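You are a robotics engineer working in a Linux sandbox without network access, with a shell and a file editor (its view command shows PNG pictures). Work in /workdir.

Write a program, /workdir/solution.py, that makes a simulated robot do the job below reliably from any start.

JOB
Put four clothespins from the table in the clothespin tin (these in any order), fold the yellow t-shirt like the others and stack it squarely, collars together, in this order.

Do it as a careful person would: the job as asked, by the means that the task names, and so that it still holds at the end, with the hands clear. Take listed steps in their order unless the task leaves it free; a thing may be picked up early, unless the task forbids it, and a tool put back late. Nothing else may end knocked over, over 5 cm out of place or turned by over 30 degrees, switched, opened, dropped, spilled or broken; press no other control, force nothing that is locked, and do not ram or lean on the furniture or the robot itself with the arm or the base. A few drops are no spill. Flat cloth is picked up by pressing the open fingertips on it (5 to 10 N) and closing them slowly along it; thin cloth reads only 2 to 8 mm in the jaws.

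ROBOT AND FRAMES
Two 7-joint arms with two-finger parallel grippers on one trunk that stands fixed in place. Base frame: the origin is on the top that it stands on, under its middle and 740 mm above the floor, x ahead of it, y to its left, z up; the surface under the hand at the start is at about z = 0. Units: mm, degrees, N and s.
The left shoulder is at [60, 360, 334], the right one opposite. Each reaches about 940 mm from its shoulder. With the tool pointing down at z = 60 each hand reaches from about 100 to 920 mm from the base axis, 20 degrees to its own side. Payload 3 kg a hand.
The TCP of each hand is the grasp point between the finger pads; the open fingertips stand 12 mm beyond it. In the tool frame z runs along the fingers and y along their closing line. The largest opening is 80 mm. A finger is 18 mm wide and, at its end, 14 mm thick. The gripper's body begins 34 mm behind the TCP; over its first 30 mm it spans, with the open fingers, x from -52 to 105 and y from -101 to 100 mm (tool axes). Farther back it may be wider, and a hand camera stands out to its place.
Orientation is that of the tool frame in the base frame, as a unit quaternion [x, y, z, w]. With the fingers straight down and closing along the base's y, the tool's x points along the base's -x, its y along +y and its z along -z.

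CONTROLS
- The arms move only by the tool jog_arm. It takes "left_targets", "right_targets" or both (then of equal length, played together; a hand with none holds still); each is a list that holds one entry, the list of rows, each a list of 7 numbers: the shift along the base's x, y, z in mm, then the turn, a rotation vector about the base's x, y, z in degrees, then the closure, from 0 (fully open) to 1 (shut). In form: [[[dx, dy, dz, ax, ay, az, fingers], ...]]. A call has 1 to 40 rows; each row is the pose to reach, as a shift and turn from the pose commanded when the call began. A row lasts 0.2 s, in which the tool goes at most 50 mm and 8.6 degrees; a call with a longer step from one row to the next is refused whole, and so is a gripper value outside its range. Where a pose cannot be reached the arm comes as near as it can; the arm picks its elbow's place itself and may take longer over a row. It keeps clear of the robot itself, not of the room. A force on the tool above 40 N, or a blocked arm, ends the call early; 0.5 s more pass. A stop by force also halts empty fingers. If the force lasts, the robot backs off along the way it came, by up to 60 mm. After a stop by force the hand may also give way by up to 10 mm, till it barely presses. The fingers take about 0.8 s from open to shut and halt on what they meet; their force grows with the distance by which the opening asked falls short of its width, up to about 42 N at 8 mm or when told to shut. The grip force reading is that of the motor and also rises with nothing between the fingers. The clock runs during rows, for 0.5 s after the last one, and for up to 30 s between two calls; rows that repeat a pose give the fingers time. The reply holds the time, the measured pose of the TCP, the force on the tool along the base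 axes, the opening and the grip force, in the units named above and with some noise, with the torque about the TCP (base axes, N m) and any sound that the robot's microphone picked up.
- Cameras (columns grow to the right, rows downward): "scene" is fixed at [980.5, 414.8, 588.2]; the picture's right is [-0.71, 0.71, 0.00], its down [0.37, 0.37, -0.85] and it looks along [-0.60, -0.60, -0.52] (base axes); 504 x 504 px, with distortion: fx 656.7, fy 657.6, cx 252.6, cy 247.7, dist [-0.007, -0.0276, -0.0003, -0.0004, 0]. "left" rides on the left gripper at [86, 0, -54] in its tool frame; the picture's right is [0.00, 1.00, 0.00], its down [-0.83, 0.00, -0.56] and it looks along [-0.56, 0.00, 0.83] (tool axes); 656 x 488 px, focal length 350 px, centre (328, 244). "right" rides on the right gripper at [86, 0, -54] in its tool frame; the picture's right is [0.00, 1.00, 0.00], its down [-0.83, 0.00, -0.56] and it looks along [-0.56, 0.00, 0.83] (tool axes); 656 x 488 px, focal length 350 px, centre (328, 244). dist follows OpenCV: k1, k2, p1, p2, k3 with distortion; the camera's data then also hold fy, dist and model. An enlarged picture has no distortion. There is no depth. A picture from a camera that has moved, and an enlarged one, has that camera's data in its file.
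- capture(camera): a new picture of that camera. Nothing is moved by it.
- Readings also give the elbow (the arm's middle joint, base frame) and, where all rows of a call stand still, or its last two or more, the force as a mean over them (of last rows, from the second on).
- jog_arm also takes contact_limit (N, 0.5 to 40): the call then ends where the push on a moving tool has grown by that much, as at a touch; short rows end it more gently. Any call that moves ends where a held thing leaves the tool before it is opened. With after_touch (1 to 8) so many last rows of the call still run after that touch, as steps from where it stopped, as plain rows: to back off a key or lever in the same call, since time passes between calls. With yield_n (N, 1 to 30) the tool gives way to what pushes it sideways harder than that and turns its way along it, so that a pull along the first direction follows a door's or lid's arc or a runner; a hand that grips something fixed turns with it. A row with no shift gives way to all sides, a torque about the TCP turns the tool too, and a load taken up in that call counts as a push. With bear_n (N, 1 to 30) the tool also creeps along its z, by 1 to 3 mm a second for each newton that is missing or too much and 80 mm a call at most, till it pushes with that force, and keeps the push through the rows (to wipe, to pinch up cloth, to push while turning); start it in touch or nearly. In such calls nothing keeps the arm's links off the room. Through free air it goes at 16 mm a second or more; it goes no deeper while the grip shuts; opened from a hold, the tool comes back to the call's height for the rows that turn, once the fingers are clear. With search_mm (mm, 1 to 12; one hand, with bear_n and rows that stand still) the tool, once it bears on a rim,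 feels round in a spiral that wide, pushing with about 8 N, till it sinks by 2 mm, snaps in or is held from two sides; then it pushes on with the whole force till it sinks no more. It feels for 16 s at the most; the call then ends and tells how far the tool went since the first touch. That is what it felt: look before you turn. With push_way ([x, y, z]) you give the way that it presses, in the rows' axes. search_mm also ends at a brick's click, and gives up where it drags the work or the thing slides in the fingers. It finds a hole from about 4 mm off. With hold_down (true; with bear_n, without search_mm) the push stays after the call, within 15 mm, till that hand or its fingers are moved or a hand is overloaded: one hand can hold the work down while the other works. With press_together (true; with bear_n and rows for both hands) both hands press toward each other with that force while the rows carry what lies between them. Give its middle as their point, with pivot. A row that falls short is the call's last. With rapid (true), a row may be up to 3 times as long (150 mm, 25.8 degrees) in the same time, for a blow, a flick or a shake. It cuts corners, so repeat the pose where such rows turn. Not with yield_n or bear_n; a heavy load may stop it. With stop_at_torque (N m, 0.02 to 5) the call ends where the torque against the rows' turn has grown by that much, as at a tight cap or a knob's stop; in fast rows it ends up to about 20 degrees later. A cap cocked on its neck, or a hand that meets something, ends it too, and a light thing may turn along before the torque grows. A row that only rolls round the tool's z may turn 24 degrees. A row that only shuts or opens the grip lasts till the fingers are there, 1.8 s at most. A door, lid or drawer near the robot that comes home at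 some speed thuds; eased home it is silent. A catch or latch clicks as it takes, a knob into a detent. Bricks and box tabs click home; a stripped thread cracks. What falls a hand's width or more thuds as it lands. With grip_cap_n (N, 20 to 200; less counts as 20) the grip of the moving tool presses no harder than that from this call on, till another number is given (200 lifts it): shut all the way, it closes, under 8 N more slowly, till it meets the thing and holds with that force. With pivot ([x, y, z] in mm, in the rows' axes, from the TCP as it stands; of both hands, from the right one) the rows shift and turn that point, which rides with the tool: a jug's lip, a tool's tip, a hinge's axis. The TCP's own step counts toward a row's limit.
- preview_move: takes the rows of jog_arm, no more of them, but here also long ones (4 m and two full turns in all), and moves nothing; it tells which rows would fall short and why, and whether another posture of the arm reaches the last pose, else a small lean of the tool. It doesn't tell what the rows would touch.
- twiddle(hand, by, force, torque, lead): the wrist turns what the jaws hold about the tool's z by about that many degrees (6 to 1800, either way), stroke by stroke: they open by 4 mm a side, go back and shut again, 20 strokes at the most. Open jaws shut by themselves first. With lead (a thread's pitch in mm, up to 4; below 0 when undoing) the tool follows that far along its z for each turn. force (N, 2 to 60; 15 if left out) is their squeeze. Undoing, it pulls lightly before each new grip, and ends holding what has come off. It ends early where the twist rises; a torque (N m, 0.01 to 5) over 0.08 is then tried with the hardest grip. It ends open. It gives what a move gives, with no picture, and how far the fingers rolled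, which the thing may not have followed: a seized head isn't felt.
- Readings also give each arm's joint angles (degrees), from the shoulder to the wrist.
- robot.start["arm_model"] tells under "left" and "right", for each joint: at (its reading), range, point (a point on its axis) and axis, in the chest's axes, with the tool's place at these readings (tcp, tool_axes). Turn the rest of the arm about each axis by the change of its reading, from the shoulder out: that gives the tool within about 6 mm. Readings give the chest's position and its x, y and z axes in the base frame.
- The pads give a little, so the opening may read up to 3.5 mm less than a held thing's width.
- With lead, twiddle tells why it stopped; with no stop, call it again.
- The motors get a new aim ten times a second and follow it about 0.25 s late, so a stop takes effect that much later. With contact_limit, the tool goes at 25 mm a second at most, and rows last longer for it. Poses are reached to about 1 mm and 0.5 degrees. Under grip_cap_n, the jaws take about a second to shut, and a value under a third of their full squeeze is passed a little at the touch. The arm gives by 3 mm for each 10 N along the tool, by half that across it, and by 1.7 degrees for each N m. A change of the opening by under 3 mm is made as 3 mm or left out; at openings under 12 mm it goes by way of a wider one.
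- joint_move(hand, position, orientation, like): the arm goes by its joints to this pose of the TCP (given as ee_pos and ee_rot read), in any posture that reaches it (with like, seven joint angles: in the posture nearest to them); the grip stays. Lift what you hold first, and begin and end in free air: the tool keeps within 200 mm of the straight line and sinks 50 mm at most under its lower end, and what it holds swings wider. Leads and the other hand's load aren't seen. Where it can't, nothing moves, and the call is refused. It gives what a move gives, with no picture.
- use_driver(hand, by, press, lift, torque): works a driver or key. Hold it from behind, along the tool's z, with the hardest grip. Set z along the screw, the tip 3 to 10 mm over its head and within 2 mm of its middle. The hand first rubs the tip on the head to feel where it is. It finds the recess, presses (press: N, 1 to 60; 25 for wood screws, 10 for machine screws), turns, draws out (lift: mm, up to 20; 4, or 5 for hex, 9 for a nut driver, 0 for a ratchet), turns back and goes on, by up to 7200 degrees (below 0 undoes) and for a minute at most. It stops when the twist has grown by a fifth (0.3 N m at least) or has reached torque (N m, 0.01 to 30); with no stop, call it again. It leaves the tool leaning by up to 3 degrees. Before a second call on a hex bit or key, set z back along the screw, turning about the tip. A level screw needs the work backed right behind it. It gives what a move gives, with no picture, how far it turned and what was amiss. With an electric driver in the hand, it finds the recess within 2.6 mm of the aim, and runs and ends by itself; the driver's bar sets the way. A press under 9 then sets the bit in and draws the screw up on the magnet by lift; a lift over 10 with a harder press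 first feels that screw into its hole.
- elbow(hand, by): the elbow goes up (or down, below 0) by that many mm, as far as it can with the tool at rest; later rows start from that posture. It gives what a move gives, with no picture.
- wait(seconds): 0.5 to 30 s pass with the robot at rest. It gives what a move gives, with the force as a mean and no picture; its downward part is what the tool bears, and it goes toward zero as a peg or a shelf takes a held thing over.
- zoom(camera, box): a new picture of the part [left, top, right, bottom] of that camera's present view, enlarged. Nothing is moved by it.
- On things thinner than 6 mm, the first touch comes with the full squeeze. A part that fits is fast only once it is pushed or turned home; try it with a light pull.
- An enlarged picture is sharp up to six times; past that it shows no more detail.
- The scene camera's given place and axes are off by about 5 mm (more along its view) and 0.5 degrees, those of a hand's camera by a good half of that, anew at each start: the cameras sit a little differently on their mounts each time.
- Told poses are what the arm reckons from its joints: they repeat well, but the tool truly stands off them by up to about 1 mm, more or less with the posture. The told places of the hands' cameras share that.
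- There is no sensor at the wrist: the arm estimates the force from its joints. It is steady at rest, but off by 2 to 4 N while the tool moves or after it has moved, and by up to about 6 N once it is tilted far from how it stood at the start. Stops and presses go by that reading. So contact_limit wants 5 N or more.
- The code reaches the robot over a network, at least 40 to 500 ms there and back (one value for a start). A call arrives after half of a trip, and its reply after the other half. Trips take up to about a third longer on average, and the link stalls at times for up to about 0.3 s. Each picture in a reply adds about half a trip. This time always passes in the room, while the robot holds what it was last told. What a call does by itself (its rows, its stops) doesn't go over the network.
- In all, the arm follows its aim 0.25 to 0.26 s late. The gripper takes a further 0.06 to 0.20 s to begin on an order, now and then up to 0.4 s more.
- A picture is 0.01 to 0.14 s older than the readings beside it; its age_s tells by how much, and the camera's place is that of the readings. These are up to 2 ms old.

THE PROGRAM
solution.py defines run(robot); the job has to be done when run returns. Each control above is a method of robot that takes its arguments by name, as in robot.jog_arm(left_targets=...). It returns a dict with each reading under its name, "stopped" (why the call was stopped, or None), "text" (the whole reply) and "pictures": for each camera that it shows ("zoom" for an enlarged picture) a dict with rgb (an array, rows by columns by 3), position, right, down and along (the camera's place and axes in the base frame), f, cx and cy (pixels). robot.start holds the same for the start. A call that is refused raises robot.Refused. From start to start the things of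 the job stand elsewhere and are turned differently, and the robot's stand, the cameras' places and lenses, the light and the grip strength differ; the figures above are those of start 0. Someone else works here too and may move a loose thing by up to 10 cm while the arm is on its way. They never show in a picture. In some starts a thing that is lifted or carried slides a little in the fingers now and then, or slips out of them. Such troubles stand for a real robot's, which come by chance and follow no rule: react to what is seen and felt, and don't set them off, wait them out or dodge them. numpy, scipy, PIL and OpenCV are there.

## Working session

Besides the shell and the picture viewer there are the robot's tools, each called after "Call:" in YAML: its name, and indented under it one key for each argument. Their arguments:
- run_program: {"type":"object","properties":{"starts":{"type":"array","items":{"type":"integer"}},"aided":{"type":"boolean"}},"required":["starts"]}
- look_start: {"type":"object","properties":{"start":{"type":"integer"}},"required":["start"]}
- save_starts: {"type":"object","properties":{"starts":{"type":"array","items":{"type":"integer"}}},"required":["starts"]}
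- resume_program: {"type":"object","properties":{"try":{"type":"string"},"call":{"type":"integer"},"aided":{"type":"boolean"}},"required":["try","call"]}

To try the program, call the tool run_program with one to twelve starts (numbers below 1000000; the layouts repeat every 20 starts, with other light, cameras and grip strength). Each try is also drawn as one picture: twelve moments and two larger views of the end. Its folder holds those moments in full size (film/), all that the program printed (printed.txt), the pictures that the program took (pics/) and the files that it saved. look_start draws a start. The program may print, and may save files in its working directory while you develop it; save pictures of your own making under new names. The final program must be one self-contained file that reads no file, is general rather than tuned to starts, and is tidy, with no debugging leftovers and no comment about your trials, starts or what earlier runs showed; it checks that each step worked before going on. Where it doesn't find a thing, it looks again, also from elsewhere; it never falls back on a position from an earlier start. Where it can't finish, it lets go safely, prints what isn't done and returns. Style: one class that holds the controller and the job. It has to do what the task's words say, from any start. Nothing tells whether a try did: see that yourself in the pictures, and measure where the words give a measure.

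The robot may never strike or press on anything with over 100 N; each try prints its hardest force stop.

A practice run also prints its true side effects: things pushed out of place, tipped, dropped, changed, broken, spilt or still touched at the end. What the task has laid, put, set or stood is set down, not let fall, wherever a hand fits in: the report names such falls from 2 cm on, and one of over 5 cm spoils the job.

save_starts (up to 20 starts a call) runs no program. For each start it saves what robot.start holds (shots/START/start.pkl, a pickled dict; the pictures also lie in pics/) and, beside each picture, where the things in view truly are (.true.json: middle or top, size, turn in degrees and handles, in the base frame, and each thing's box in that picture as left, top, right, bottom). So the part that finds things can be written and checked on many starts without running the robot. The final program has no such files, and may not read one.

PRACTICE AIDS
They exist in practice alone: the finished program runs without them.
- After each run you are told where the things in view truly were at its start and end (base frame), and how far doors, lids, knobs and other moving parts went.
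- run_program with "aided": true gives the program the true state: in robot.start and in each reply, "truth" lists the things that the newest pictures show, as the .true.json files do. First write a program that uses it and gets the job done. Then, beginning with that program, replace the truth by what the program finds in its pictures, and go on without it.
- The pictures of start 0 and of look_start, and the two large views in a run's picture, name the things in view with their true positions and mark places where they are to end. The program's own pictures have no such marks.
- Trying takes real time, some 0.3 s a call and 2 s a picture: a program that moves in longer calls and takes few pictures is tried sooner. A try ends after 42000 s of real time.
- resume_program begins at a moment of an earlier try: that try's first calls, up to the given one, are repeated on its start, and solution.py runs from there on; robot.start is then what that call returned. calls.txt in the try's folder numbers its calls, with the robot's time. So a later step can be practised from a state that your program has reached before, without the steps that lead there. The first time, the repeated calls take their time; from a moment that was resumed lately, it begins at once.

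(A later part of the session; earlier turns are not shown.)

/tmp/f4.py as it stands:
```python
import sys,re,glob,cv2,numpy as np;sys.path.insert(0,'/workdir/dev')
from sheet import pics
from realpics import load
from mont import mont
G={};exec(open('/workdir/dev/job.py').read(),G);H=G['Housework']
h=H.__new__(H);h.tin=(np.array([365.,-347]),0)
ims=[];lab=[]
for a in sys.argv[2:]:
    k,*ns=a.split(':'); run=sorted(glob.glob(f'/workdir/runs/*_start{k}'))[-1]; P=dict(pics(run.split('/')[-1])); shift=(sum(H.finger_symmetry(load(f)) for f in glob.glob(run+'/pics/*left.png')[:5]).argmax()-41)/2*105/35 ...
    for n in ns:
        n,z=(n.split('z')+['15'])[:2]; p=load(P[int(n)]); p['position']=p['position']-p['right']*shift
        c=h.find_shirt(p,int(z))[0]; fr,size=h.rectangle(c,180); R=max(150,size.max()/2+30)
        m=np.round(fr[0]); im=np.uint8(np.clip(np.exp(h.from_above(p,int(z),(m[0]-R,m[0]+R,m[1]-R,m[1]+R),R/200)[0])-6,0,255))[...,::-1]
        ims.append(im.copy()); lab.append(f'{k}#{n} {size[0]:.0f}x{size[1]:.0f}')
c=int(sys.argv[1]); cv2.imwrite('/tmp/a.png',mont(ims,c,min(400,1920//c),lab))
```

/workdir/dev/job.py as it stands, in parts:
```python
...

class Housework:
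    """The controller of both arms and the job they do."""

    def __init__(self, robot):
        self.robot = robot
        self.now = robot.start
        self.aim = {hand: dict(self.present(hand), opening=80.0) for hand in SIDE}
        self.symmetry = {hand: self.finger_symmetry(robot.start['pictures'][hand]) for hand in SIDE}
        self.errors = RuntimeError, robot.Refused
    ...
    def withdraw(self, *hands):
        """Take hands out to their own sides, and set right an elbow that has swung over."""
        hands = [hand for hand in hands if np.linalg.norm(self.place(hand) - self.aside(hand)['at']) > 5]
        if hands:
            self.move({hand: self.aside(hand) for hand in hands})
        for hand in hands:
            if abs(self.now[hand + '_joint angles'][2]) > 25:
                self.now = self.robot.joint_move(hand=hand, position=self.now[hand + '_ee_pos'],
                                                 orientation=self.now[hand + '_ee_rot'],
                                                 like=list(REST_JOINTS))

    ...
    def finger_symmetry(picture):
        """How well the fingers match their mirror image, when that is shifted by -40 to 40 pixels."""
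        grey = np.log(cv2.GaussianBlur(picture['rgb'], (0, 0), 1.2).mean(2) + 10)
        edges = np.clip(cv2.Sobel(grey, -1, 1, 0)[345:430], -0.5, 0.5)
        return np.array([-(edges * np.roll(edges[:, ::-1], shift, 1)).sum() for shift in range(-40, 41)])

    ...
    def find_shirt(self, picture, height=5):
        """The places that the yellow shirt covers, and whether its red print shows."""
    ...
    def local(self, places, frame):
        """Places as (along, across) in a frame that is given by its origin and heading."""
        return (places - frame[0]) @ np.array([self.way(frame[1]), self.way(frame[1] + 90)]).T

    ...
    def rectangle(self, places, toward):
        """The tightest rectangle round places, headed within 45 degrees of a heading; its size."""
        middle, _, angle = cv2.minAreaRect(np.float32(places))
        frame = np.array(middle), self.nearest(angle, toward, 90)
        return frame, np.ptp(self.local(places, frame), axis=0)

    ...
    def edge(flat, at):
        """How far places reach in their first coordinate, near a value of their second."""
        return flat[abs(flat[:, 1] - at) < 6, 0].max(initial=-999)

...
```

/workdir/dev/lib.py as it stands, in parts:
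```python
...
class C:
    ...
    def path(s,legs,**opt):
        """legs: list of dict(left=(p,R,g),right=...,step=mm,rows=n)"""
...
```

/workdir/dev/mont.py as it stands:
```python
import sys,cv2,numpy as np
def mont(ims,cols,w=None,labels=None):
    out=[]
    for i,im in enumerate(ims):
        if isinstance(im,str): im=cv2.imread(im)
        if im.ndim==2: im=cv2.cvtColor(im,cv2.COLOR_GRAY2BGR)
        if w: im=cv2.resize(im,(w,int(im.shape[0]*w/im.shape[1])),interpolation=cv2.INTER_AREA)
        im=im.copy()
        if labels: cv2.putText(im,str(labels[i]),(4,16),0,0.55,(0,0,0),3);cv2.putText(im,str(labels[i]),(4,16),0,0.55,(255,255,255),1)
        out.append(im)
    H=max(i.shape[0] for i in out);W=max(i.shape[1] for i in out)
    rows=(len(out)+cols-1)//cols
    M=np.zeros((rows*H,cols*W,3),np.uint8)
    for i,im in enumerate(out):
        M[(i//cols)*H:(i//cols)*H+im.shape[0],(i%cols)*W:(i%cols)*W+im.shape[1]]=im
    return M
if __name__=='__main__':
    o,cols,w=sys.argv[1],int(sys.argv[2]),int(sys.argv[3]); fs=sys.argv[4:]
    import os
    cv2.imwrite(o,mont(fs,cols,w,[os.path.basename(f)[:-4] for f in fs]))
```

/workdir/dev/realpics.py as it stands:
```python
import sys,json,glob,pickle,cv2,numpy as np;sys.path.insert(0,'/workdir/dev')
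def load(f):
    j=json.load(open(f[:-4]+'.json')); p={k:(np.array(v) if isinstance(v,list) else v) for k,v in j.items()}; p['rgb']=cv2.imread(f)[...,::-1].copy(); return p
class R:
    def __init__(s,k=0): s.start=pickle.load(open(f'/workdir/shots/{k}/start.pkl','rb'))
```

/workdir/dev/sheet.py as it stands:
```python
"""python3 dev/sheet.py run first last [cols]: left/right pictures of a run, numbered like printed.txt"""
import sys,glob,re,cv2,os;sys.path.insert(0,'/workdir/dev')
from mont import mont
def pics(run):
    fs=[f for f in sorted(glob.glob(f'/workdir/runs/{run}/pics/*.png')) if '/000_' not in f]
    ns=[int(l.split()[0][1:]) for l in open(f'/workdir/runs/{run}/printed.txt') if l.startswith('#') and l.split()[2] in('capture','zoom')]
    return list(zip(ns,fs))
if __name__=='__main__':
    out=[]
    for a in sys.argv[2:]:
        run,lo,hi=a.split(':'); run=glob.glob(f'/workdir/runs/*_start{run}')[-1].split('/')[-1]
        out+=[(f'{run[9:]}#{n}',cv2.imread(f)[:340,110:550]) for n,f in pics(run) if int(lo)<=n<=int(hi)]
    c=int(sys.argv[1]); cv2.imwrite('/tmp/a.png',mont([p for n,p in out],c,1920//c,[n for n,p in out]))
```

View /tmp/a.png

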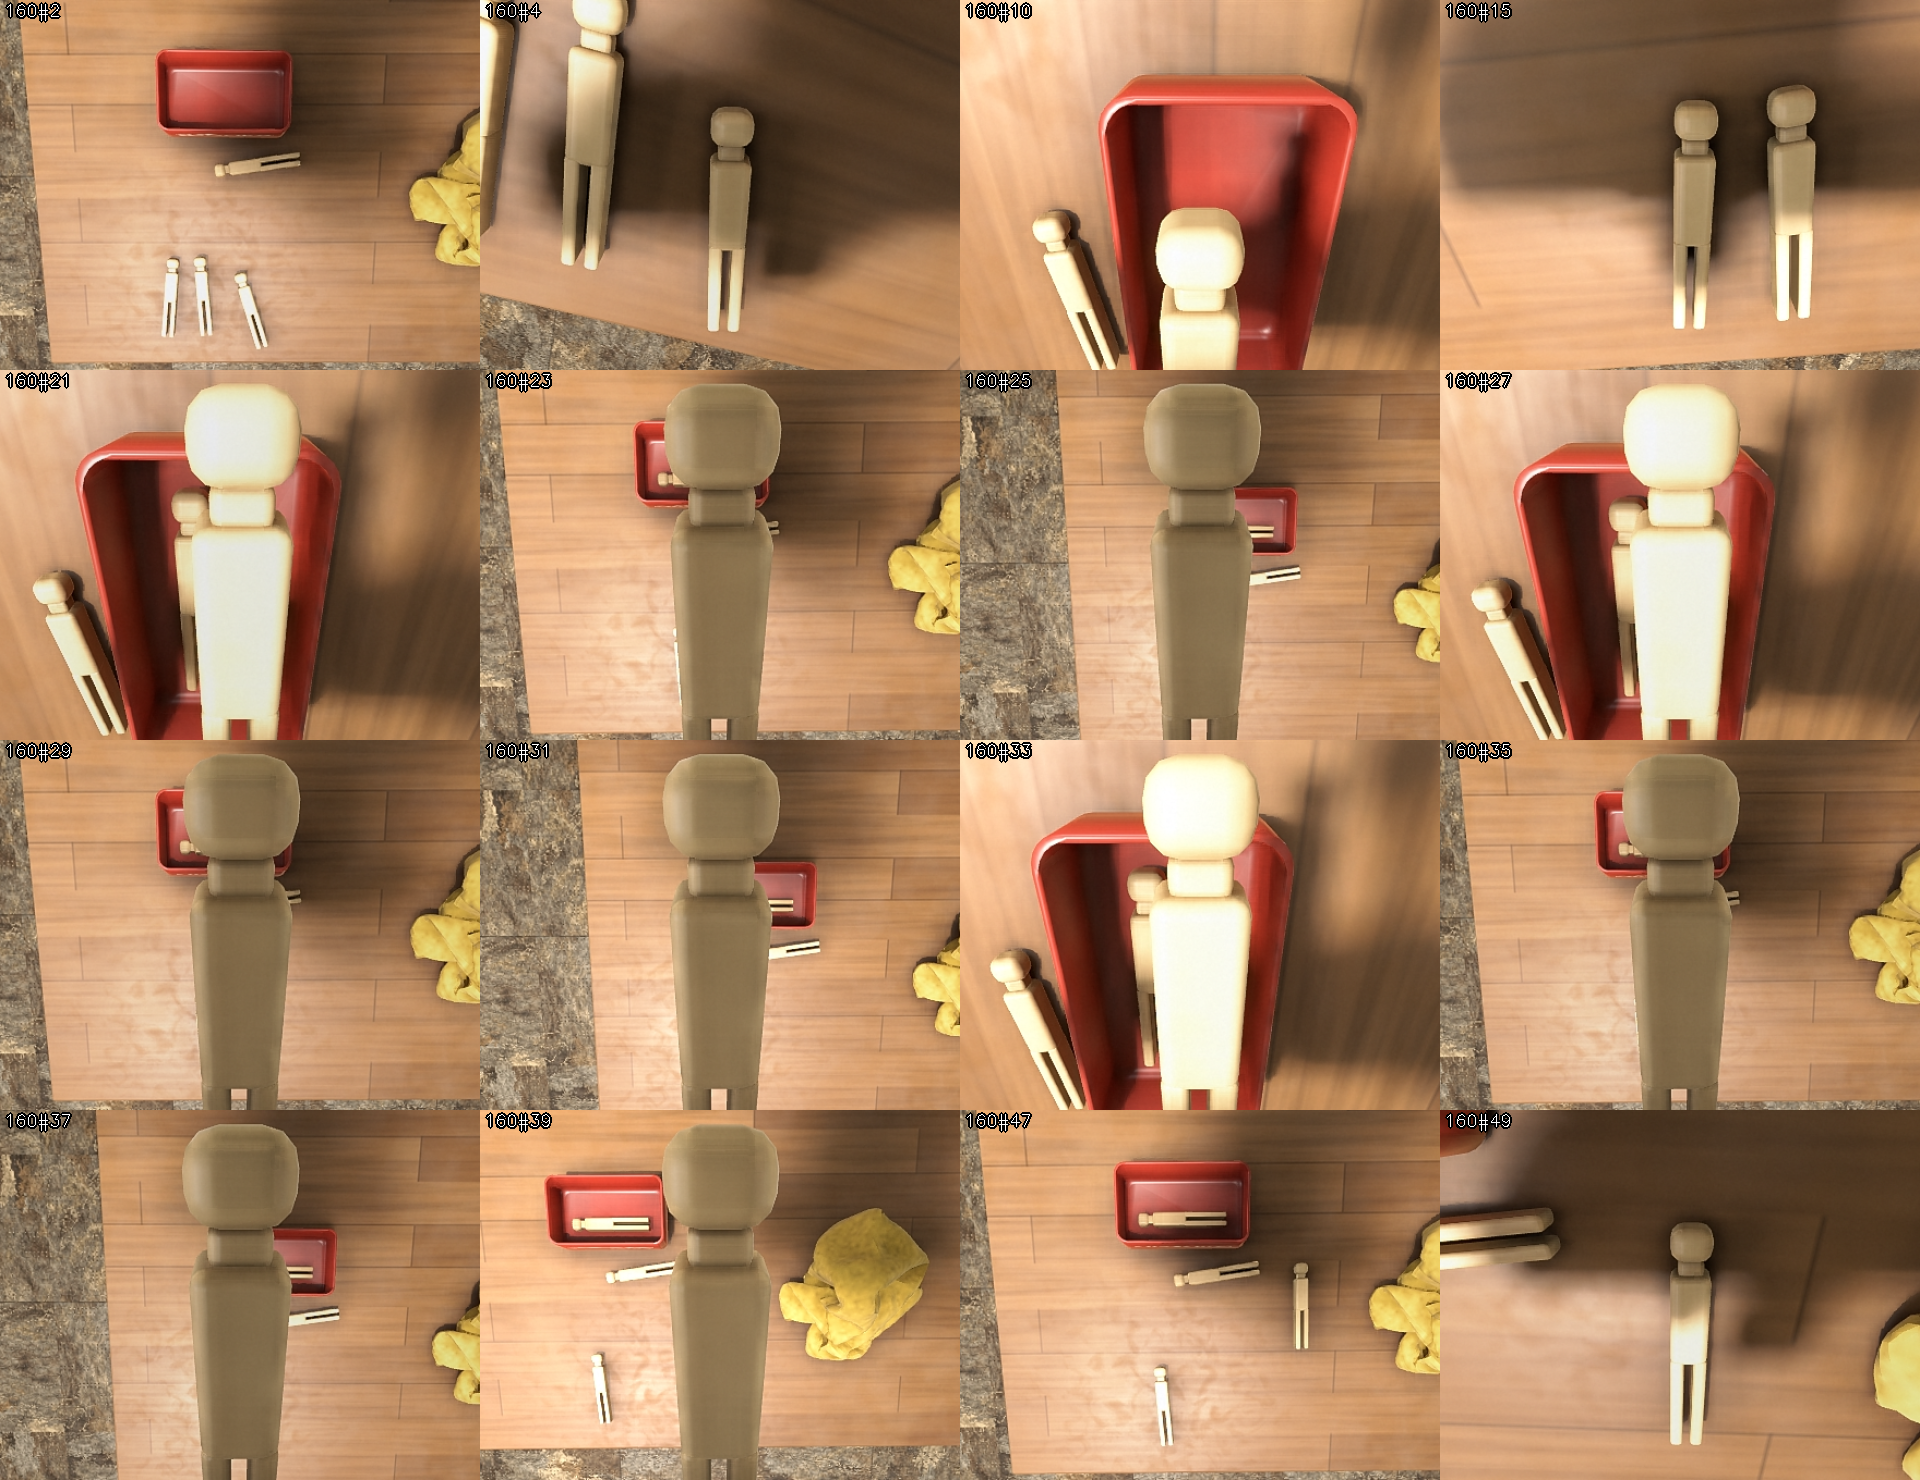

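```bash
cd /workdir; rm -f /tmp/a.png; python3 /tmp/f4.py 5 160:152z5:159z8:166z8:173z15:192z57 160:267z5:274z8:281z8:288z15:308z57 175:187z5:194z8:201z8:208z15:227z57 166:112z5:119z8:126z8:133z15:153z57; sed -n '/^#281 /,/^#288 /p' runs/020_start160/printed.txt | cut -c1-260;  sed -n '/^#126 /,/^#133 /p' runs/020_start166/printed.txt | cut -c1-260; sed -n '/^#114 /,/^#121 /p' runs/020_start164/printed.txt | cut -c1-260
```

```text
#281 look_down capture real1 
SHIRT 281 t 733.2 up False rect [482. -16.] 179 [443. 181.] 0.93
#282 pinch jog_arm real16 t=738.9 20r  L[688.  48.  24.] w48.9 F[-0. -1.  1.] j[  4.  56.  27.  86. -32.  46. -52.] R[674. -98.  25.] w48.8 F[-1. -2.  1.] j[ 23.  46.   0.  97.   0.  36. -61.]  
#283 pinch jog_arm real89 t=742.4 11r {'bear_n': 8} L[670.  48.  17.] w4.2 F[ 2. -1. 10.] j[  4.  54.  26.  91. -33.  42. -50.] R[653. -97.  16.] w4.0 F[ 2. -0.  7.] j[ 24.  45.   0. 102.  -0.  33. -60.]  
#284 fold_over jog_arm real73 t=747.1 19r  L[222.  60.  29.] w4.0 F[ 0. -1.  0.] j[ 29.  18.  20. 159. -52.   7.   4.] R[233. -87.  31.] w3.8 F[-0. -2.  2.] j[ 53.  14.   0. 166. -15.   0. -16.]  
#285 release jog_arm real41 t=750.0 5r  L[224.  59. 119.] w34.1 F[-1. -1. -1.] j[ 12. -11.  56. 166.  24.  23. -51.] R[233. -86. 118.] w33.8 F[-0. -1.  0.] j[ 47. -10.  13. 170.   7.  20. -31.]  
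#286 withdraw jog_arm real4 t=753.5 10r  L[480. 379. 270.] w34.1 F[-2. -2. -0.] j[-23. -18.  20. 147.   8.  50. -69.] R[ 480. -380.  270.] w33.8 F[-0. -1.  1.] j[ 17. -18. -20. 147.  -8.  50. -57.]  
#287 look_down jog_arm real3 t=755.9 8r  L[436.  70. 456.] w34.1 F[-1. -1. -0.] j[-18.  -3.  49. 101.  14. 102.  30.]  
#288 look_down capture real1 
#126 look_down capture real1 
SHIRT 126 t 285.5 up False rect [483.  11.] 182 [442. 178.] 0.94
#127 pinch jog_arm real5 t=290.4 19r  L[676.  92.  25.] w48.8 F[-2.  0. -1.] j[  5.  50.  21.  95. -25.  40. -47.] R[688. -54.  25.] w47.3 F[-0. -2.  0.] j[ 21.  51.   6.  88.  -7.  41. -64.]  
#128 pinch jog_arm real22 t=293.8 11r {'bear_n': 8} L[657.  90.  16.] w6.4 F[ 1. -1.  7.] j[  5.  48.  21.  99. -26.  37. -46.] R[668. -54.  16.] w4.0 F[ 2. -1.  6.] j[ 22.  49.   6.  93.  -7.  38. -63.]  
#129 fold_over jog_arm real39 t=298.3 19r  L[227.  74.  30.] w4.4 F[-1. -1.  0.] j[ 34.  16.  13. 162. -49.   5.  10.] R[228. -71.  30.] w3.7 F[ 0. -0.  1.] j[ 50.  15.   3. 164. -24.   2. -18.]  
#130 release jog_arm real58 t=305.1 4r  L[231.  74. 118.] w34.3 F[-1. -0. -3.] j[ 17. -11.  48. 168.  24.  21. -42.] R[230. -71. 118.] w33.9 F[-3. -1. -2.] j[ 46.  -8.  15. 168.   6.  20. -39.]  
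#131 withdraw jog_arm real2 t=307.7 10r  L[480. 381. 270.] w34.3 F[-3. -0. -1.] j[-16. -18.  12. 147.   5.  51. -67.] R[ 481. -380.  270.] w33.9 F[-0.  0. -1.] j[ 12. -18. -15. 147.  -5.  50. -59.]  
#132 look_down jog_arm real2 t=310.3 9r  L[436.  70. 456.] w34.3 F[-2.  0.  2.] j[-10.  -3.  40. 101.  14. 102.  31.]  
#133 look_down capture real1 
#114 look_down capture real1 
SHIRT 114 t 240.8 up False rect [473. -14.] 177 [444. 181.] 0.92
#115 pinch jog_arm real6 t=246.2 20r  L[679.  47.  24.] w48.8 F[ 0. -1. -0.] j[  9.  53.  20.  89. -24.  43. -56.] R[662. -98.  25.] w46.8 F[ 0. -0.  2.] j[ 17.  45.   7. 100.  -8.  35. -55.]  
#116 pinch jog_arm real28 t=249.6 11r {'bear_n': 8} L[660.  47.  17.] w3.6 F[ 3. -1.  8.] j[  9.  51.  20.  94. -25.  39. -55.] R[642. -96.  17.] w4.0 F[2. 0. 7.] j[ 18.  44.   7. 104.  -9.  32. -53.]  
#117 fold_over jog_arm real52 t=254.9 19r  L[220.  73.  29.] w3.2 F[ 1. -1.  1.] j[ 37.  16.  12. 162. -48.   4.  -1.] R[222. -72.  30.] w4.0 F[2. 4. 3.] j[ 50.  14.   3. 164. -27.   1.  -3.]  
#118 release jog_arm real16 t=257.2 4r  L[223.  73. 119.] w34.4 F[ 0. -1.  0.] j[ 22. -11.  44. 168.  21.  22. -51.] R[224. -72. 119.] w34.0 F[0. 4. 0.] j[ 44.  -9.  18. 168.   8.  20. -28.]  
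#119 withdraw jog_arm real2 t=260.0 10r  L[480. 381. 270.] w34.4 F[ 2. -0.  1.] j[-12. -17.   9. 147.   4.  50. -66.] R[ 480. -380.  270.] w34.0 F[ 1.  3. -0.] j[ 12. -18. -15. 147.  -5.  50. -59.]  
#120 look_down jog_arm real2 t=262.4 8r  L[436.  69. 456.] w34.4 F[ 1. -0. -0.] j[ -3.  -3.  34. 101.  14. 102.  31.]  
#121 look_down capture real1 
```

View /tmp/a.png

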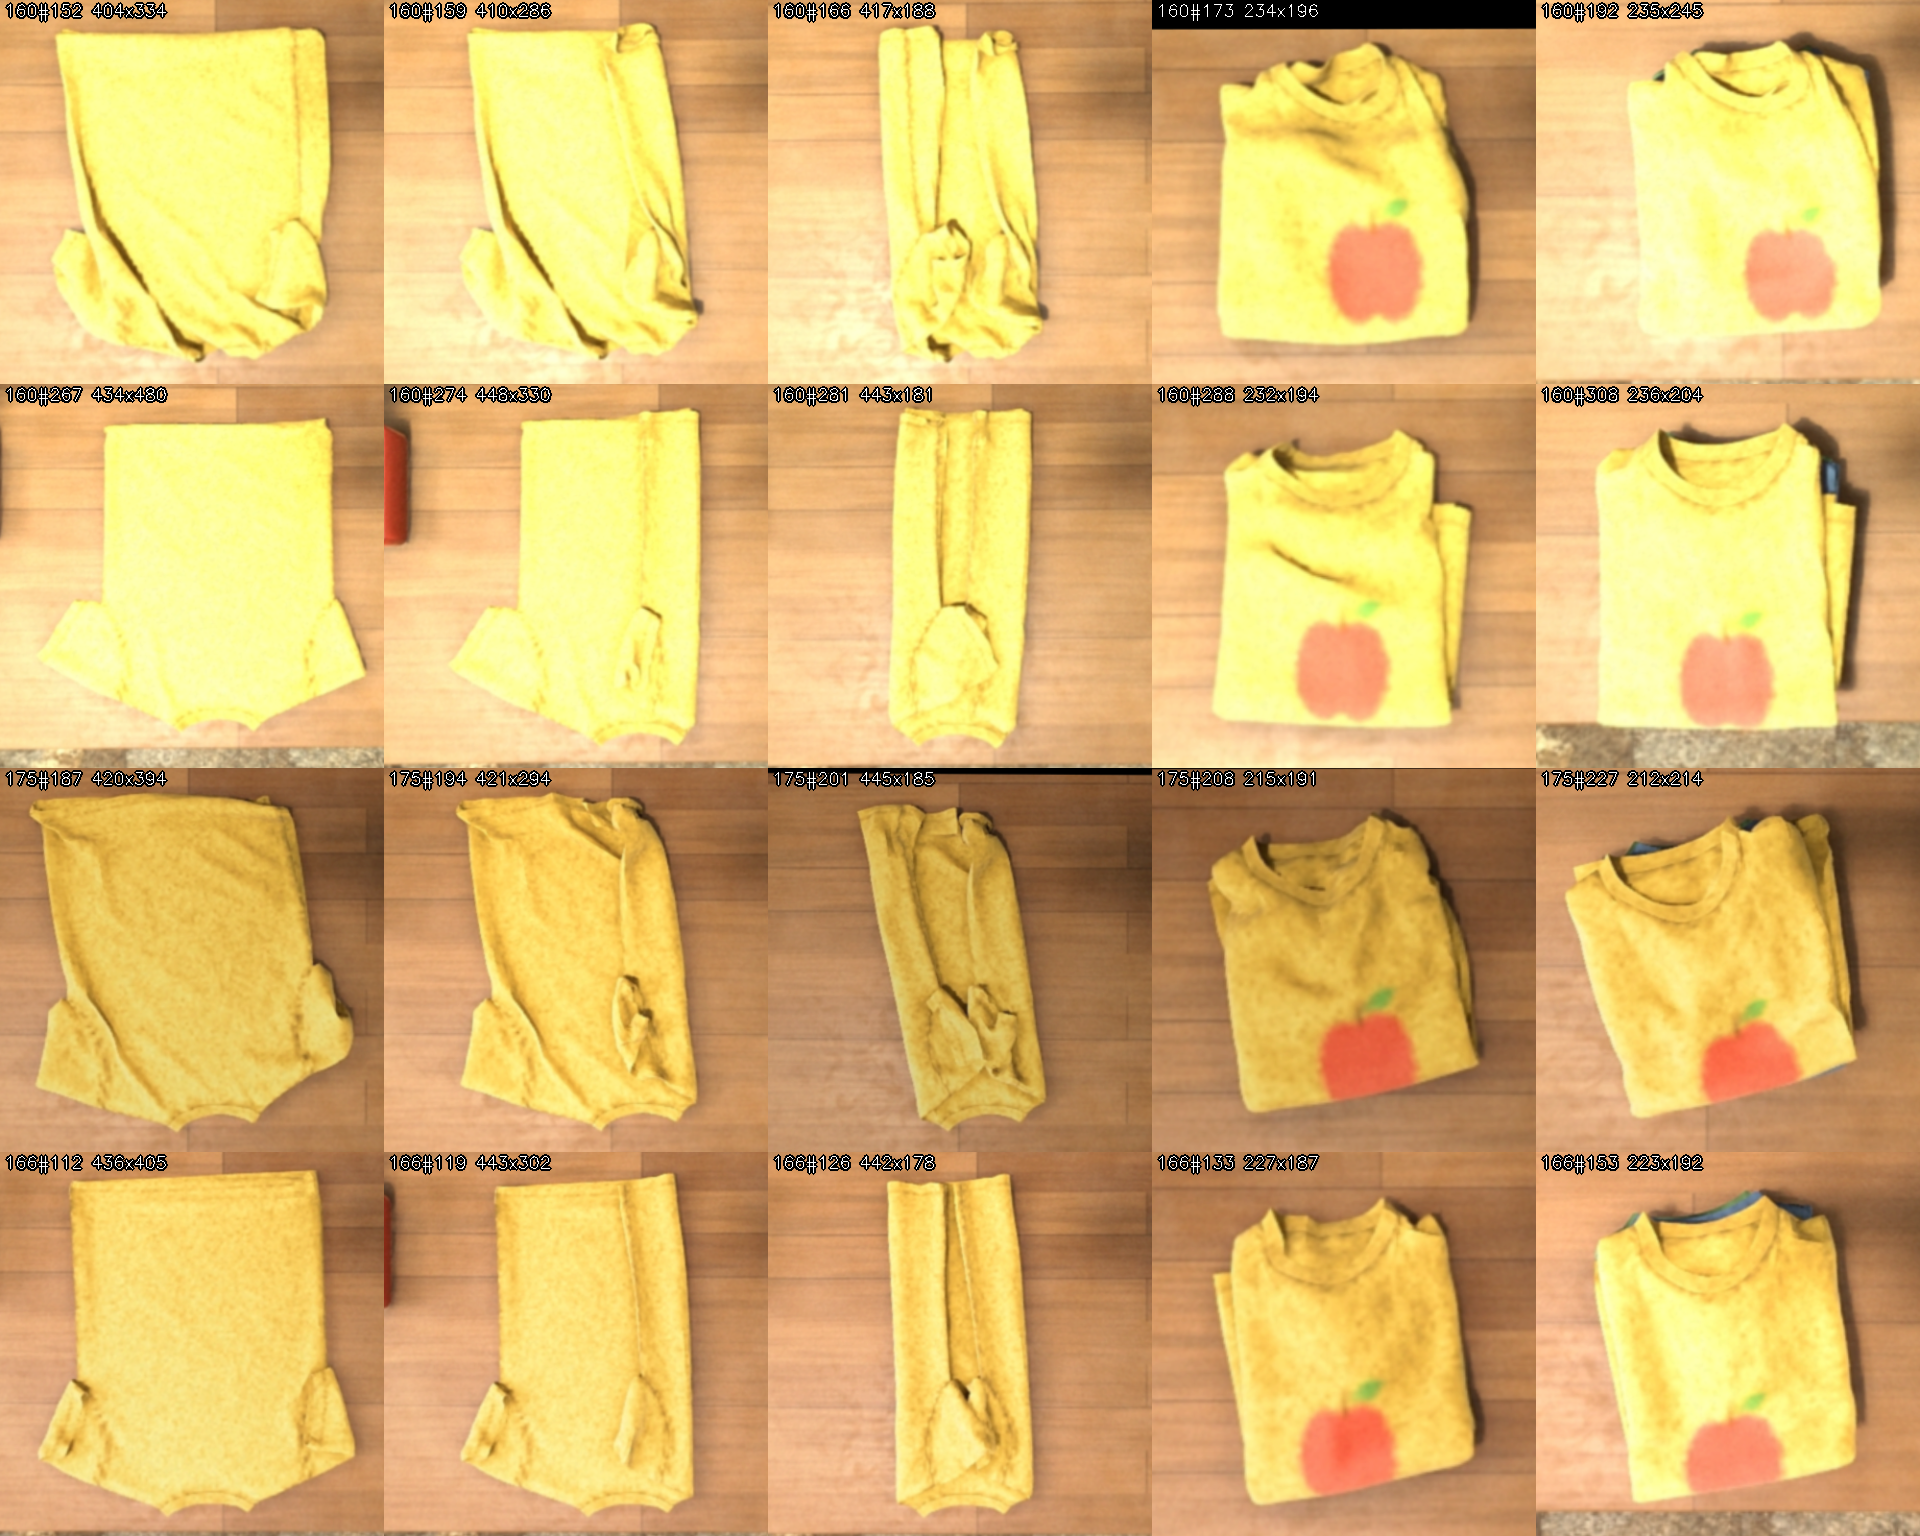

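```bash
cd /workdir; for d in runs/013_* runs/016_* runs/017_* runs/020_*; do echo "== $d"; grep -v '^#' $d/printed.txt | awk '/^HEM/{h=$0} /^MIDDLE/{print h " | " $0} /^STACK/{print "     " p " | " $1, $2} /^SHIRT/{p=$0} /anew/{print "   anew after " p}' | sed 's/np.float64//; s/array//' | cut -c1-200; done
```

```text
== runs/013_start82
     SHIRT up True rect [611.  -1.] 180 [218. 214.] 0.94 | STACK (([
== runs/013_start83
== runs/013_start85
== runs/013_start88
     SHIRT up True rect [596.  61.] 187 [237. 207.] 0.89 | STACK (([1.,
== runs/013_start93
== runs/013_start96
     SHIRT up True rect [627.  17.] 180 [222. 190.] 0.95 | STACK (([2.,
== runs/016_start121
HEM 116 (([254.,  -7.]), (2.0)) 1.04 [15. 11.  6.] area 137144 | MIDDLE [254.  -6.] 3.2
     SHIRT 156 t 386.5 up True rect [539.  60.] 187 [187. 204.] 0.94 | STACK False
   anew after SHIRT 156 t 386.5 up True rect [539.  60.] 187 [187. 204.] 0.94
HEM 232 (([269.,   3.]), (1.0)) 1.08 [-6.  3. 13.] area 138736 | MIDDLE [269.   2.] 2.6
     SHIRT 273 t 717.4 up True rect [592.  57.] 192 [223. 206.] 0.9 | STACK True
== runs/016_start127
HEM 174 (([246.,  16.]), (-3.0)) 1.04 [-16.   8.  15.] area 137808 | MIDDLE [246.  15.] -1.4
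     SHIRT 217 t 552.6 up True rect [599.  19.] 183 [230. 216.] 0.89 | STACK False
   anew after SHIRT 217 t 552.6 up True rect [599.  19.] 183 [230. 216.] 0.89
== runs/016_start129
HEM 115 (([272.,  -1.]), (0.0)) 1.11 [4. 2. 9.] area 139988 | MIDDLE [272.  -2.] 1.5
     SHIRT 161 t 453.4 up True rect [590.   6.] 182 [218. 193.] 0.96 | STACK True
== runs/016_start130
HEM 175 (([264.,   1.]), (1.0)) 1.07 [-8.  5.  6.] area 137824 | MIDDLE [264.   1.] 0.8
     SHIRT 215 t 493.5 up True rect [596.  25.] 183 [215. 188.] 0.94 | STACK True
== runs/016_start131
HEM 108 (([269.,   0.]), (2.0)) 1.07 [-6. 12. 15.] area 139696 | MIDDLE [269.   0.] -0.8
     SHIRT 150 t 382.1 up True rect [604.  -9.] 184 [233. 202.] 0.9 | STACK True
== runs/016_start138
HEM 146 (([268.,  10.]), (-2.0)) 1.09 [-9.  4. 15.] area 137784 | MIDDLE [268.  10.] -3.2
     SHIRT 191 t 479.7 up True rect [597. -44.] 170 [222. 204.] 0.93 | STACK True
== runs/017_start142
HEM 113 (([256.,   7.]), (-2.0)) 1.06 [11.  9. 15.] area 129460 | MIDDLE [256.   3.] 1.9
     SHIRT 153 t 375.5 up True rect [562.  54.] 189 [220. 185.] 0.94 | STACK True
== runs/017_start143
HEM 110 (([277.,   3.]), (-1.0)) 1.11 [-3.  3.  4.] area 143516 | MIDDLE [277.   2.] -0.5
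     SHIRT 156 t 391.2 up True rect [608. -12.] 178 [222. 189.] 0.93 | STACK True
== runs/017_start145
HEM 101 (([274.,   7.]), (1.0)) 1.09 [15.  9. 14.] area 128468 | MIDDLE [274.   5.] 4.7
     SHIRT 143 t 375.0 up True rect [575.  68.] 187 [211. 181.] 0.93 | STACK True
== runs/017_start146
HEM 112 (([262.,  -3.]), (0.0)) 1.12 [22.  8.  5.] area 124232 | MIDDLE [262.  -4.] -0.1
     SHIRT 159 t 442.8 up True rect [622.  -4.] 181 [206. 198.] 0.94 | STACK False
   anew after SHIRT 159 t 442.8 up True rect [622.  -4.] 181 [206. 198.] 0.94
HEM 233 (([280.,  -5.]), (-1.0)) 1.08 [25.  5. 10.] area 130896 | MIDDLE [280.  -2.] -3.1
     SHIRT 281 t 844.0 up True rect [608. -28.] 178 [197. 188.] 0.93 | STACK False
   anew after SHIRT 281 t 844.0 up True rect [608. -28.] 178 [197. 188.] 0.93
== runs/017_start147
HEM 117 (([274.,   1.]), (2.0)) 1.06 [ 3.  7. 11.] area 139792 | MIDDLE [274.  -1.] 3.9
     SHIRT 157 t 392.1 up True rect [586.  39.] 187 [221. 190.] 0.93 | STACK True
== runs/017_start154
HEM 109 (([270.,  -3.]), (-1.0)) 1.07 [-8.  7.  8.] area 143332 | MIDDLE [270.  -3.] -2.4
     SHIRT 152 t 330.4 up True rect [595.   6.] 183 [229. 185.] 0.93 | STACK True
== runs/020_start160
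HEM 152 (([272.,   4.]), (1.0)) 0.93 [26. 11. 15.] area 119348 | MIDDLE [272.  -2.] 3.2
     SHIRT 192 t 476.0 up True rect [557. -11.] 182 [235. 245.] 0.77 | STACK False
   anew after SHIRT 192 t 476.0 up True rect [557. -11.] 182 [235. 245.] 0.77
HEM 267 (([272.,   2.]), (1.0)) 1.06 [-3.  9. 10.] area 143796 | MIDDLE [272.  -1.] 0.0
     SHIRT 308 t 825.5 up True rect [598. -15.] 181 [236. 204.] 0.88 | STACK True
== runs/020_start164
HEM 100 (([269.,  -0.]), (-1.0)) 1.06 [0. 6. 6.] area 142436 | MIDDLE [269.  -1.] -1.4
     SHIRT 141 t 331.6 up True rect [594. -11.] 180 [232. 190.] 0.9 | STACK True
== runs/020_start166
HEM 112 (([270.,  -7.]), (3.0)) 1.06 [-11.   8.   5.] area 141072 | MIDDLE [270.  -5.] 2.4
     SHIRT 153 t 375.9 up True rect [580.  64.] 189 [223. 192.] 0.91 | STACK True
== runs/020_start168
HEM 113 (([253.,   4.]), (2.0)) 1.06 [-15.   8.  15.] area 139640 | MIDDLE [253.   4.] 3.7
     SHIRT 158 t 388.1 up True rect [584.  42.] 187 [232. 196.] 0.9 | STACK True
== runs/020_start173
HEM 105 (([278.,  -2.]), (1.0)) 1.04 [-0.  7.  7.] area 137940 | MIDDLE [278.   0.] -0.2
     SHIRT 146 t 326.0 up True rect [607.  20.] 186 [227. 189.] 0.92 | STACK True
== runs/020_start175
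HEM 187 (([261.,   3.]), (4.0)) 0.87 [11.  9. 16.] area 130916 | MIDDLE [261.  -3.] 8.9
     SHIRT 227 t 641.8 up True rect [554.  50.] 197 [212. 214.] 0.88 | STACK False
   anew after SHIRT 227 t 641.8 up True rect [554.  50.] 197 [212. 214.] 0.88
HEM 344 (([274.,   7.]), (-4.0)) 1.05 [ 7. 10.  8.] area 134628 | MIDDLE [274.   3.] -2.2
     SHIRT 385 t 1137.6 up True rect [583. -10.] 179 [225. 177.] 0.96 | STACK True
```

```bash
cd /workdir; cat > /tmp/z1.py <<'E'
import sys,re,glob,cv2,numpy as np;sys.path.insert(0,'/workdir/dev')
from sheet import pics
from realpics import load
np.set_printoptions(precision=0,suppress=True,linewidth=220)
G={};exec(open('/workdir/dev/job.py').read(),G);H=G['Housework']
h=H.__new__(H);h.tin=(np.array([365.,-347]),0)
out=[]
for run in sorted(glob.glob('runs/017_*')+glob.glob('runs/020_*')):
    L=[l for l in open(run+'/printed.txt') if l.startswith('#')]
    P=dict(pics(run.split('/')[-1])); shift=(sum(H.finger_symmetry(load(f)) for f in glob.glob(run+'/pics/*left.png')[:5]).argmax()-41)/2*105/350
    for i,l in enumerate(L):
        if ' fold_over ' in l:
            m=re.findall(r'([LR])\[([^\]]*)\] w([\d.]+)',l); e=[np.array(x[1].split(),float) for x in m]
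            m0=re.findall(r'([LR])\[([^\]]*)\] w([\d.]+)',L[i-1]); s=[np.array(x[1].split(),float) for x in m0]
            if len(s)<2 or s[0][0]-e[0][0]<250: continue
            n=int(l.split()[0][1:]); a=max(k for k in P if k<n); b=min(k for k in P if k>n)
            def sh(k,z):
                p=load(P[k]); p['position']=p['position']-p['right']*shift; return h.find_shirt(p,z)[0]
            c=sh(a,8); fr,size=h.rectangle(c,0); fl=h.local(c,fr)[:,::-1]
            st=np.arange(-200,181,40)
            le=np.array([h.edge(fl,x) for x in st]); ri=np.array([-h.edge(fl*(-1,1),x) for x in st])
            print(run[9:],a,b,'head %.1f'%fr[1],size,'mid',(le+ri)/2,'w',le-ri)
            print('     grips',h.local(s[0][:2],fr),h.local(s[1][:2],fr),'->',h.local(e[0][:2],fr),h.local(e[1][:2],fr),[x[2] for x in m0],[x[2] for x in m])
            c=sh(b,15); fl=h.local(c,fr)[:,::-1]; st=np.arange(-240,-30,20)
            le=np.array([h.edge(fl,x) for x in st]); ri=np.array([-h.edge(fl*(-1,1),x) for x in st])
            f2,s2=h.rectangle(c,0)
            print('     packet turn %.1f'%(f2[1]-fr[1]),s2,'L',np.clip(le,-1,None),'R',np.clip(ri,None,1),'fold',np.array([h.edge(h.local(c,fr),y) for y in(60,0,-60)]))
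            out.append(f"{run.split('start')[1]}:{a}z8:{b}z15")
print(' '.join(out))
E
python3 /tmp/z1.py
```

```text
start142 127 134 head 3.4 [437. 180.] mid [-2. -3. -2. -1. -0.  0.  1. -0.  0. -3.] w [162. 164. 172. 178. 177. 179. 177. 175. 173. 170.]
     grips [170.  72.] [179. -75.] -> [-243.   72.] [-252.  -76.] ['4.1', '3.4'] ['4.1', '2.7']
     packet turn 3.9 [229. 185.] L [ 84.  86.  91.  94.  95.  96.  97.  99. 101.  27.  -1.] R [-85. -86. -87. -88. -88. -88. -86. -83. -82. -81.   1.] fold [-68. -62. -59.]
start143 127 134 head -0.4 [442. 179.] mid [-1. -1.  1.  1.  1. -0. -1. -1. -1. -3.] w [176. 176. 176. 176. 178. 176. 174. 174. 176. 172.]
     grips [182.  70.] [173. -76.] -> [-249.   69.] [-241.  -77.] ['3.8', '3.8'] ['3.8', '3.6']
     packet turn -3.0 [222. 183.] L [78. 92. 93. 91. 93. 91. 91. 91. 87. 85. -1.] R [-84. -84. -84. -85. -85. -87. -87. -91. -93. -93.   1.] fold [-51. -55. -56.]
start145 115 122 head 6.0 [436. 180.] mid [-2.  1.  0.  0. -0. -1. -1. -3. -5. -7.] w [173. 175. 178. 179. 178. 177. 174. 169. 166. 162.]
     grips [172.  68.] [166. -76.] -> [-246.   69.] [-239.  -77.] ['6.1', '4.2'] ['3.8', '3.8']
     packet turn 6.1 [211. 182.] L [77. 81. 84. 87. 89. 93. 95. 98. 97. 32. -1.] R [-82. -95. -92. -91. -90. -88. -84. -82. -81. -78.   1.] fold [-70. -60. -58.]
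start146 126 133 head 2.5 [418. 189.] mid [-25.   0.  -2.  -0.  -1.  -2.  -0.  -1.   0.   0.] w [122. 169. 176. 182. 185. 186. 185. 186. 189. 184.]
     grips [164.  71.] [168. -72.] -> [-257.   72.] [-259.  -73.] ['4.3', '3.1'] ['3.9', '3.1']
     packet turn -2.5 [216. 188.] L [90. 91. 92. 91. 90. 90. 87. 88. 87. -1. -1.] R [-93. -96. -96. -97. -96. -97. -98. -99. -93.   1.   1.] fold [-75. -73. -80.]
start146 247 254 head -2.9 [419. 178.] mid [45.  1.  0. -1.  0.  0.  0.  0. -0. -1.] w [ 72. 173. 175. 177. 175. 175. 175. 175. 176. 176.]
     grips [171.  72.] [162. -73.] -> [-261.   72.] [-252.  -74.] ['4.7', '3.9'] ['3.5', '3.9']
     packet turn -2.7 [213. 184.] L [78. 83. 84. 85. 84. 82. 81. 81. 79. -1. -1.] R [ -87.  -92.  -95.  -96.  -97. -100. -101. -102.  -89.    1.    1.] fold [-75. -76. -83.]
start147 131 138 head 3.0 [439. 180.] mid [-3. -0.  2.  2. -0. -0. -1. -1. -2. -1.] w [166. 169. 169. 169. 173. 173. 173. 172. 175. 177.]
     grips [174.  73.] [179. -73.] -> [-246.   73.] [-251.  -73.] ['4.6', '4.9'] ['4.6', '4.6']
     packet turn 2.4 [227. 180.] L [83. 85. 86. 89. 88. 89. 88. 89. 88. 13. -1.] R [-90. -91. -90. -91. -88. -87. -87. -87. -86. -43.   1.] fold [-70. -65. -67.]
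start154 123 130 head -2.9 [444. 180.] mid [ 2.  1.  0. -0.  1.  1.  2.  1.  1. -1.] w [169. 172. 177. 179. 177. 177. 175. 174. 173. 172.]
     grips [187.  72.] [174. -73.] -> [-253.   73.] [-240.  -74.] ['5.3', '4.2'] ['4.2', '3.6']
     packet turn 5.2 [239. 184.] L [ 85.  88.  87.  90.  93.  94.  95.  98. 101.  43.  -1.] R [-86. -87. -86. -85. -85. -85. -83. -83. -82. -83.   1.] fold [-67. -66. -55.]
start160 166 173 head 3.4 [417. 188.] mid [-9. -6. -2. -1. -1.  0.  1. -1. -3.  1.] w [160. 174. 182. 183. 186. 186. 185. 180. 181. 182.]
     grips [165.  71.] [165. -74.] -> [-265.   72.] [-266.  -75.] ['3.2', '3.8'] ['3.2', '3.6']
     packet turn -3.4 [234. 196.] L [ 86.  91.  98. 101.  99.  98.  97.  96.  93.  -1.  -1.] R [ -87.  -90.  -91.  -94.  -95.  -97. -100. -100.  -89.    1.    1.] fold [-77. -76. -81.]
start160 281 288 head -1.5 [443. 181.] mid [ 1.  0.  0. -0. -1. -0.  1. -1. -2. -6.] w [174. 178. 180. 180. 178. 176. 172. 170. 170. 168.]
     grips [187.  68.] [173. -77.] -> [-262.   69.] [-247.  -78.] ['4.2', '4.0'] ['4.0', '3.8']
     packet turn -1.2 [232. 194.] L [70. 98. 97. 95. 94. 92. 91. 89. 87. 86. -1.] R [-93. -92. -92. -91. -93. -94. -94. -95. -99. -96.   1.] fold [-59. -58. -60.]
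start164 114 121 head -3.4 [444. 181.] mid [-3. -1.  0.  1.  1.  1.  3.  3.  2. -0.] w [169. 169. 171. 171. 171. 171. 172. 173. 176. 180.]
     grips [183.  72.] [173. -72.] -> [-258.   72.] [-248.  -72.] ['3.6', '4.0'] ['3.2', '4.0']
     packet turn 0.4 [230. 181.] L [87. 88. 89. 90. 91. 90. 89. 89. 88. 89. -1.] R [-88. -85. -84. -83. -83. -82. -85. -86. -86. -90.   1.] fold [-53. -53. -56.]
start166 126 133 head 2.2 [442. 178.] mid [-7. -5. -2. -1. -1.  1.  1.  2.  0.  1.] w [162. 168. 170. 171. 171. 172. 172. 173. 177. 177.]
     grips [177.  72.] [182. -72.] -> [-254.   73.] [-258.  -72.] ['6.4', '4.0'] ['4.4', '3.7']
     packet turn 7.4 [227. 187.] L [ 88.  91.  93.  94.  97.  98. 102.  99.  48.  -1.  -1.] R [-98. -97. -93. -89. -87. -84. -81. -80. -78.   1.   1.] fold [-87. -73. -67.]
start168 127 134 head 3.9 [446. 182.] mid [-7. -5. -2. -2. -2. -1. -0.  1. -0. -1.] w [164. 171. 172. 175. 177. 178. 178. 177. 181. 181.]
     grips [175.  75.] [177. -70.] -> [-248.   75.] [-248.  -72.] ['4.2', '4.2'] ['4.2', '4.2']
     packet turn 1.8 [232. 185.] L [81. 81. 83. 84. 85. 86. 87. 89. 88. 79. -1.] R [ -92. -100.  -99.  -96.  -96.  -95.  -95.  -96.  -95.  -90.    1.] fold [-63. -65. -61.]
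start173 119 126 head 1.9 [444. 177.] mid [ 2.  1.  1.  0. -1. -0.  1.  2.  1.  0.] w [166. 170. 174. 174. 174. 174. 172. 172. 174. 170.]
     grips [179.  74.] [183. -72.] -> [-252.   73.] [-257.  -73.] ['3.3', '2.7'] ['3.1', '2.5']
     packet turn 0.2 [233. 179.] L [87. 90. 92. 91. 92. 90. 89. 92. 90. 83. -1.] R [-77. -82. -83. -86. -86. -87. -86. -86. -85. -83.   1.] fold [-59. -60. -54.]
start175 201 208 head 12.0 [445. 185.] mid [-28.  -7.   1.   0.  -0.  -1.  -2.  -4.  -5.  -5.] w [129. 168. 183. 184. 180. 178. 176. 172. 168. 167.]
     grips [173.  71.] [177. -76.] -> [-246.   71.] [-251.  -76.] ['3.7', '1.9'] ['3.7', '1.9']
     packet turn -1.9 [215. 191.] L [80. 84. 88. 92. 94. 93. 89. 87. 85. 19. -1.] R [ -95.  -95.  -92.  -93.  -95.  -97.  -97.  -99. -100.   -1.    1.] fold [-70. -66. -69.]
start175 358 365 head -2.1 [442. 175.] mid [-5. -0.  0. -0.  1.  1.  1.  0.  1.  0.] w [164. 174. 172. 172. 172. 172. 170. 166. 168. 164.]
     grips [177.  75.] [172. -71.] -> [-253.   75.] [-249.  -72.] ['4.0', '3.7'] ['3.7', '3.7']
     packet turn -0.7 [224. 178.] L [78. 83. 85. 86. 85. 85. 84. 85. 82.  4. -1.] R [-80. -88. -85. -88. -88. -91. -92. -93. -91. -60.   1.] fold [-67. -65. -65.]
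142:127z8:134z15 143:127z8:134z15 145:115z8:122z15 146:126z8:133z15 146:247z8:254z15 147:131z8:138z15 154:123z8:130z15 160:166z8:173z15 160:281z8:288z15 164:114z8:121z15 166:126z8:133z15 168:127z8:134z15 173:119z8:126z15 175:201z8:208z15 175:358z8:365z15
```

```bash
cd /workdir; ls runs/020_start160 runs/020_start160/film; python3 - <<'E'
import json,glob,numpy as np
for d in sorted(glob.glob('shots/*')):
    T={}
    for f in glob.glob(d+'/**/*.true.json',recursive=True):
        j=json.load(open(f)); 
        for o in (j if isinstance(j,list) else j.get('things',j.values())):
            if isinstance(o,dict) and 'folded' in o.get('name',''): T[o['name']]=o
    if len(T)==2:
        b,g=T['folded blue t-shirt'],T['folded green t-shirt']
        t=np.radians(b.get('turn',b.get('turned',0)))
        dv=np.array(b['middle'][:2])-g['middle'][:2]
        print(d,b['middle'],g['middle'],{k:v for k,v in b.items() if k not in('name','middle','box')},{k:v for k,v in g.items() if 'turn' in k})
    else: print(d,list(T))
E
```

```text
runs/020_start160:
calls.txt
film
film.png
pics
printed.txt
solution.py

runs/020_start160/film:
00_0s.png
01_36s.png
02_62s.png
03_98s.png
04_145s.png
05_213s.png
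06_266s.png
07_377s.png
08_551s.png
09_725s.png
10_808s.png
11_912s.pngTraceback (most recent call last):
  File "<stdin>", line 11, in <module>
KeyError: 'middle'
```

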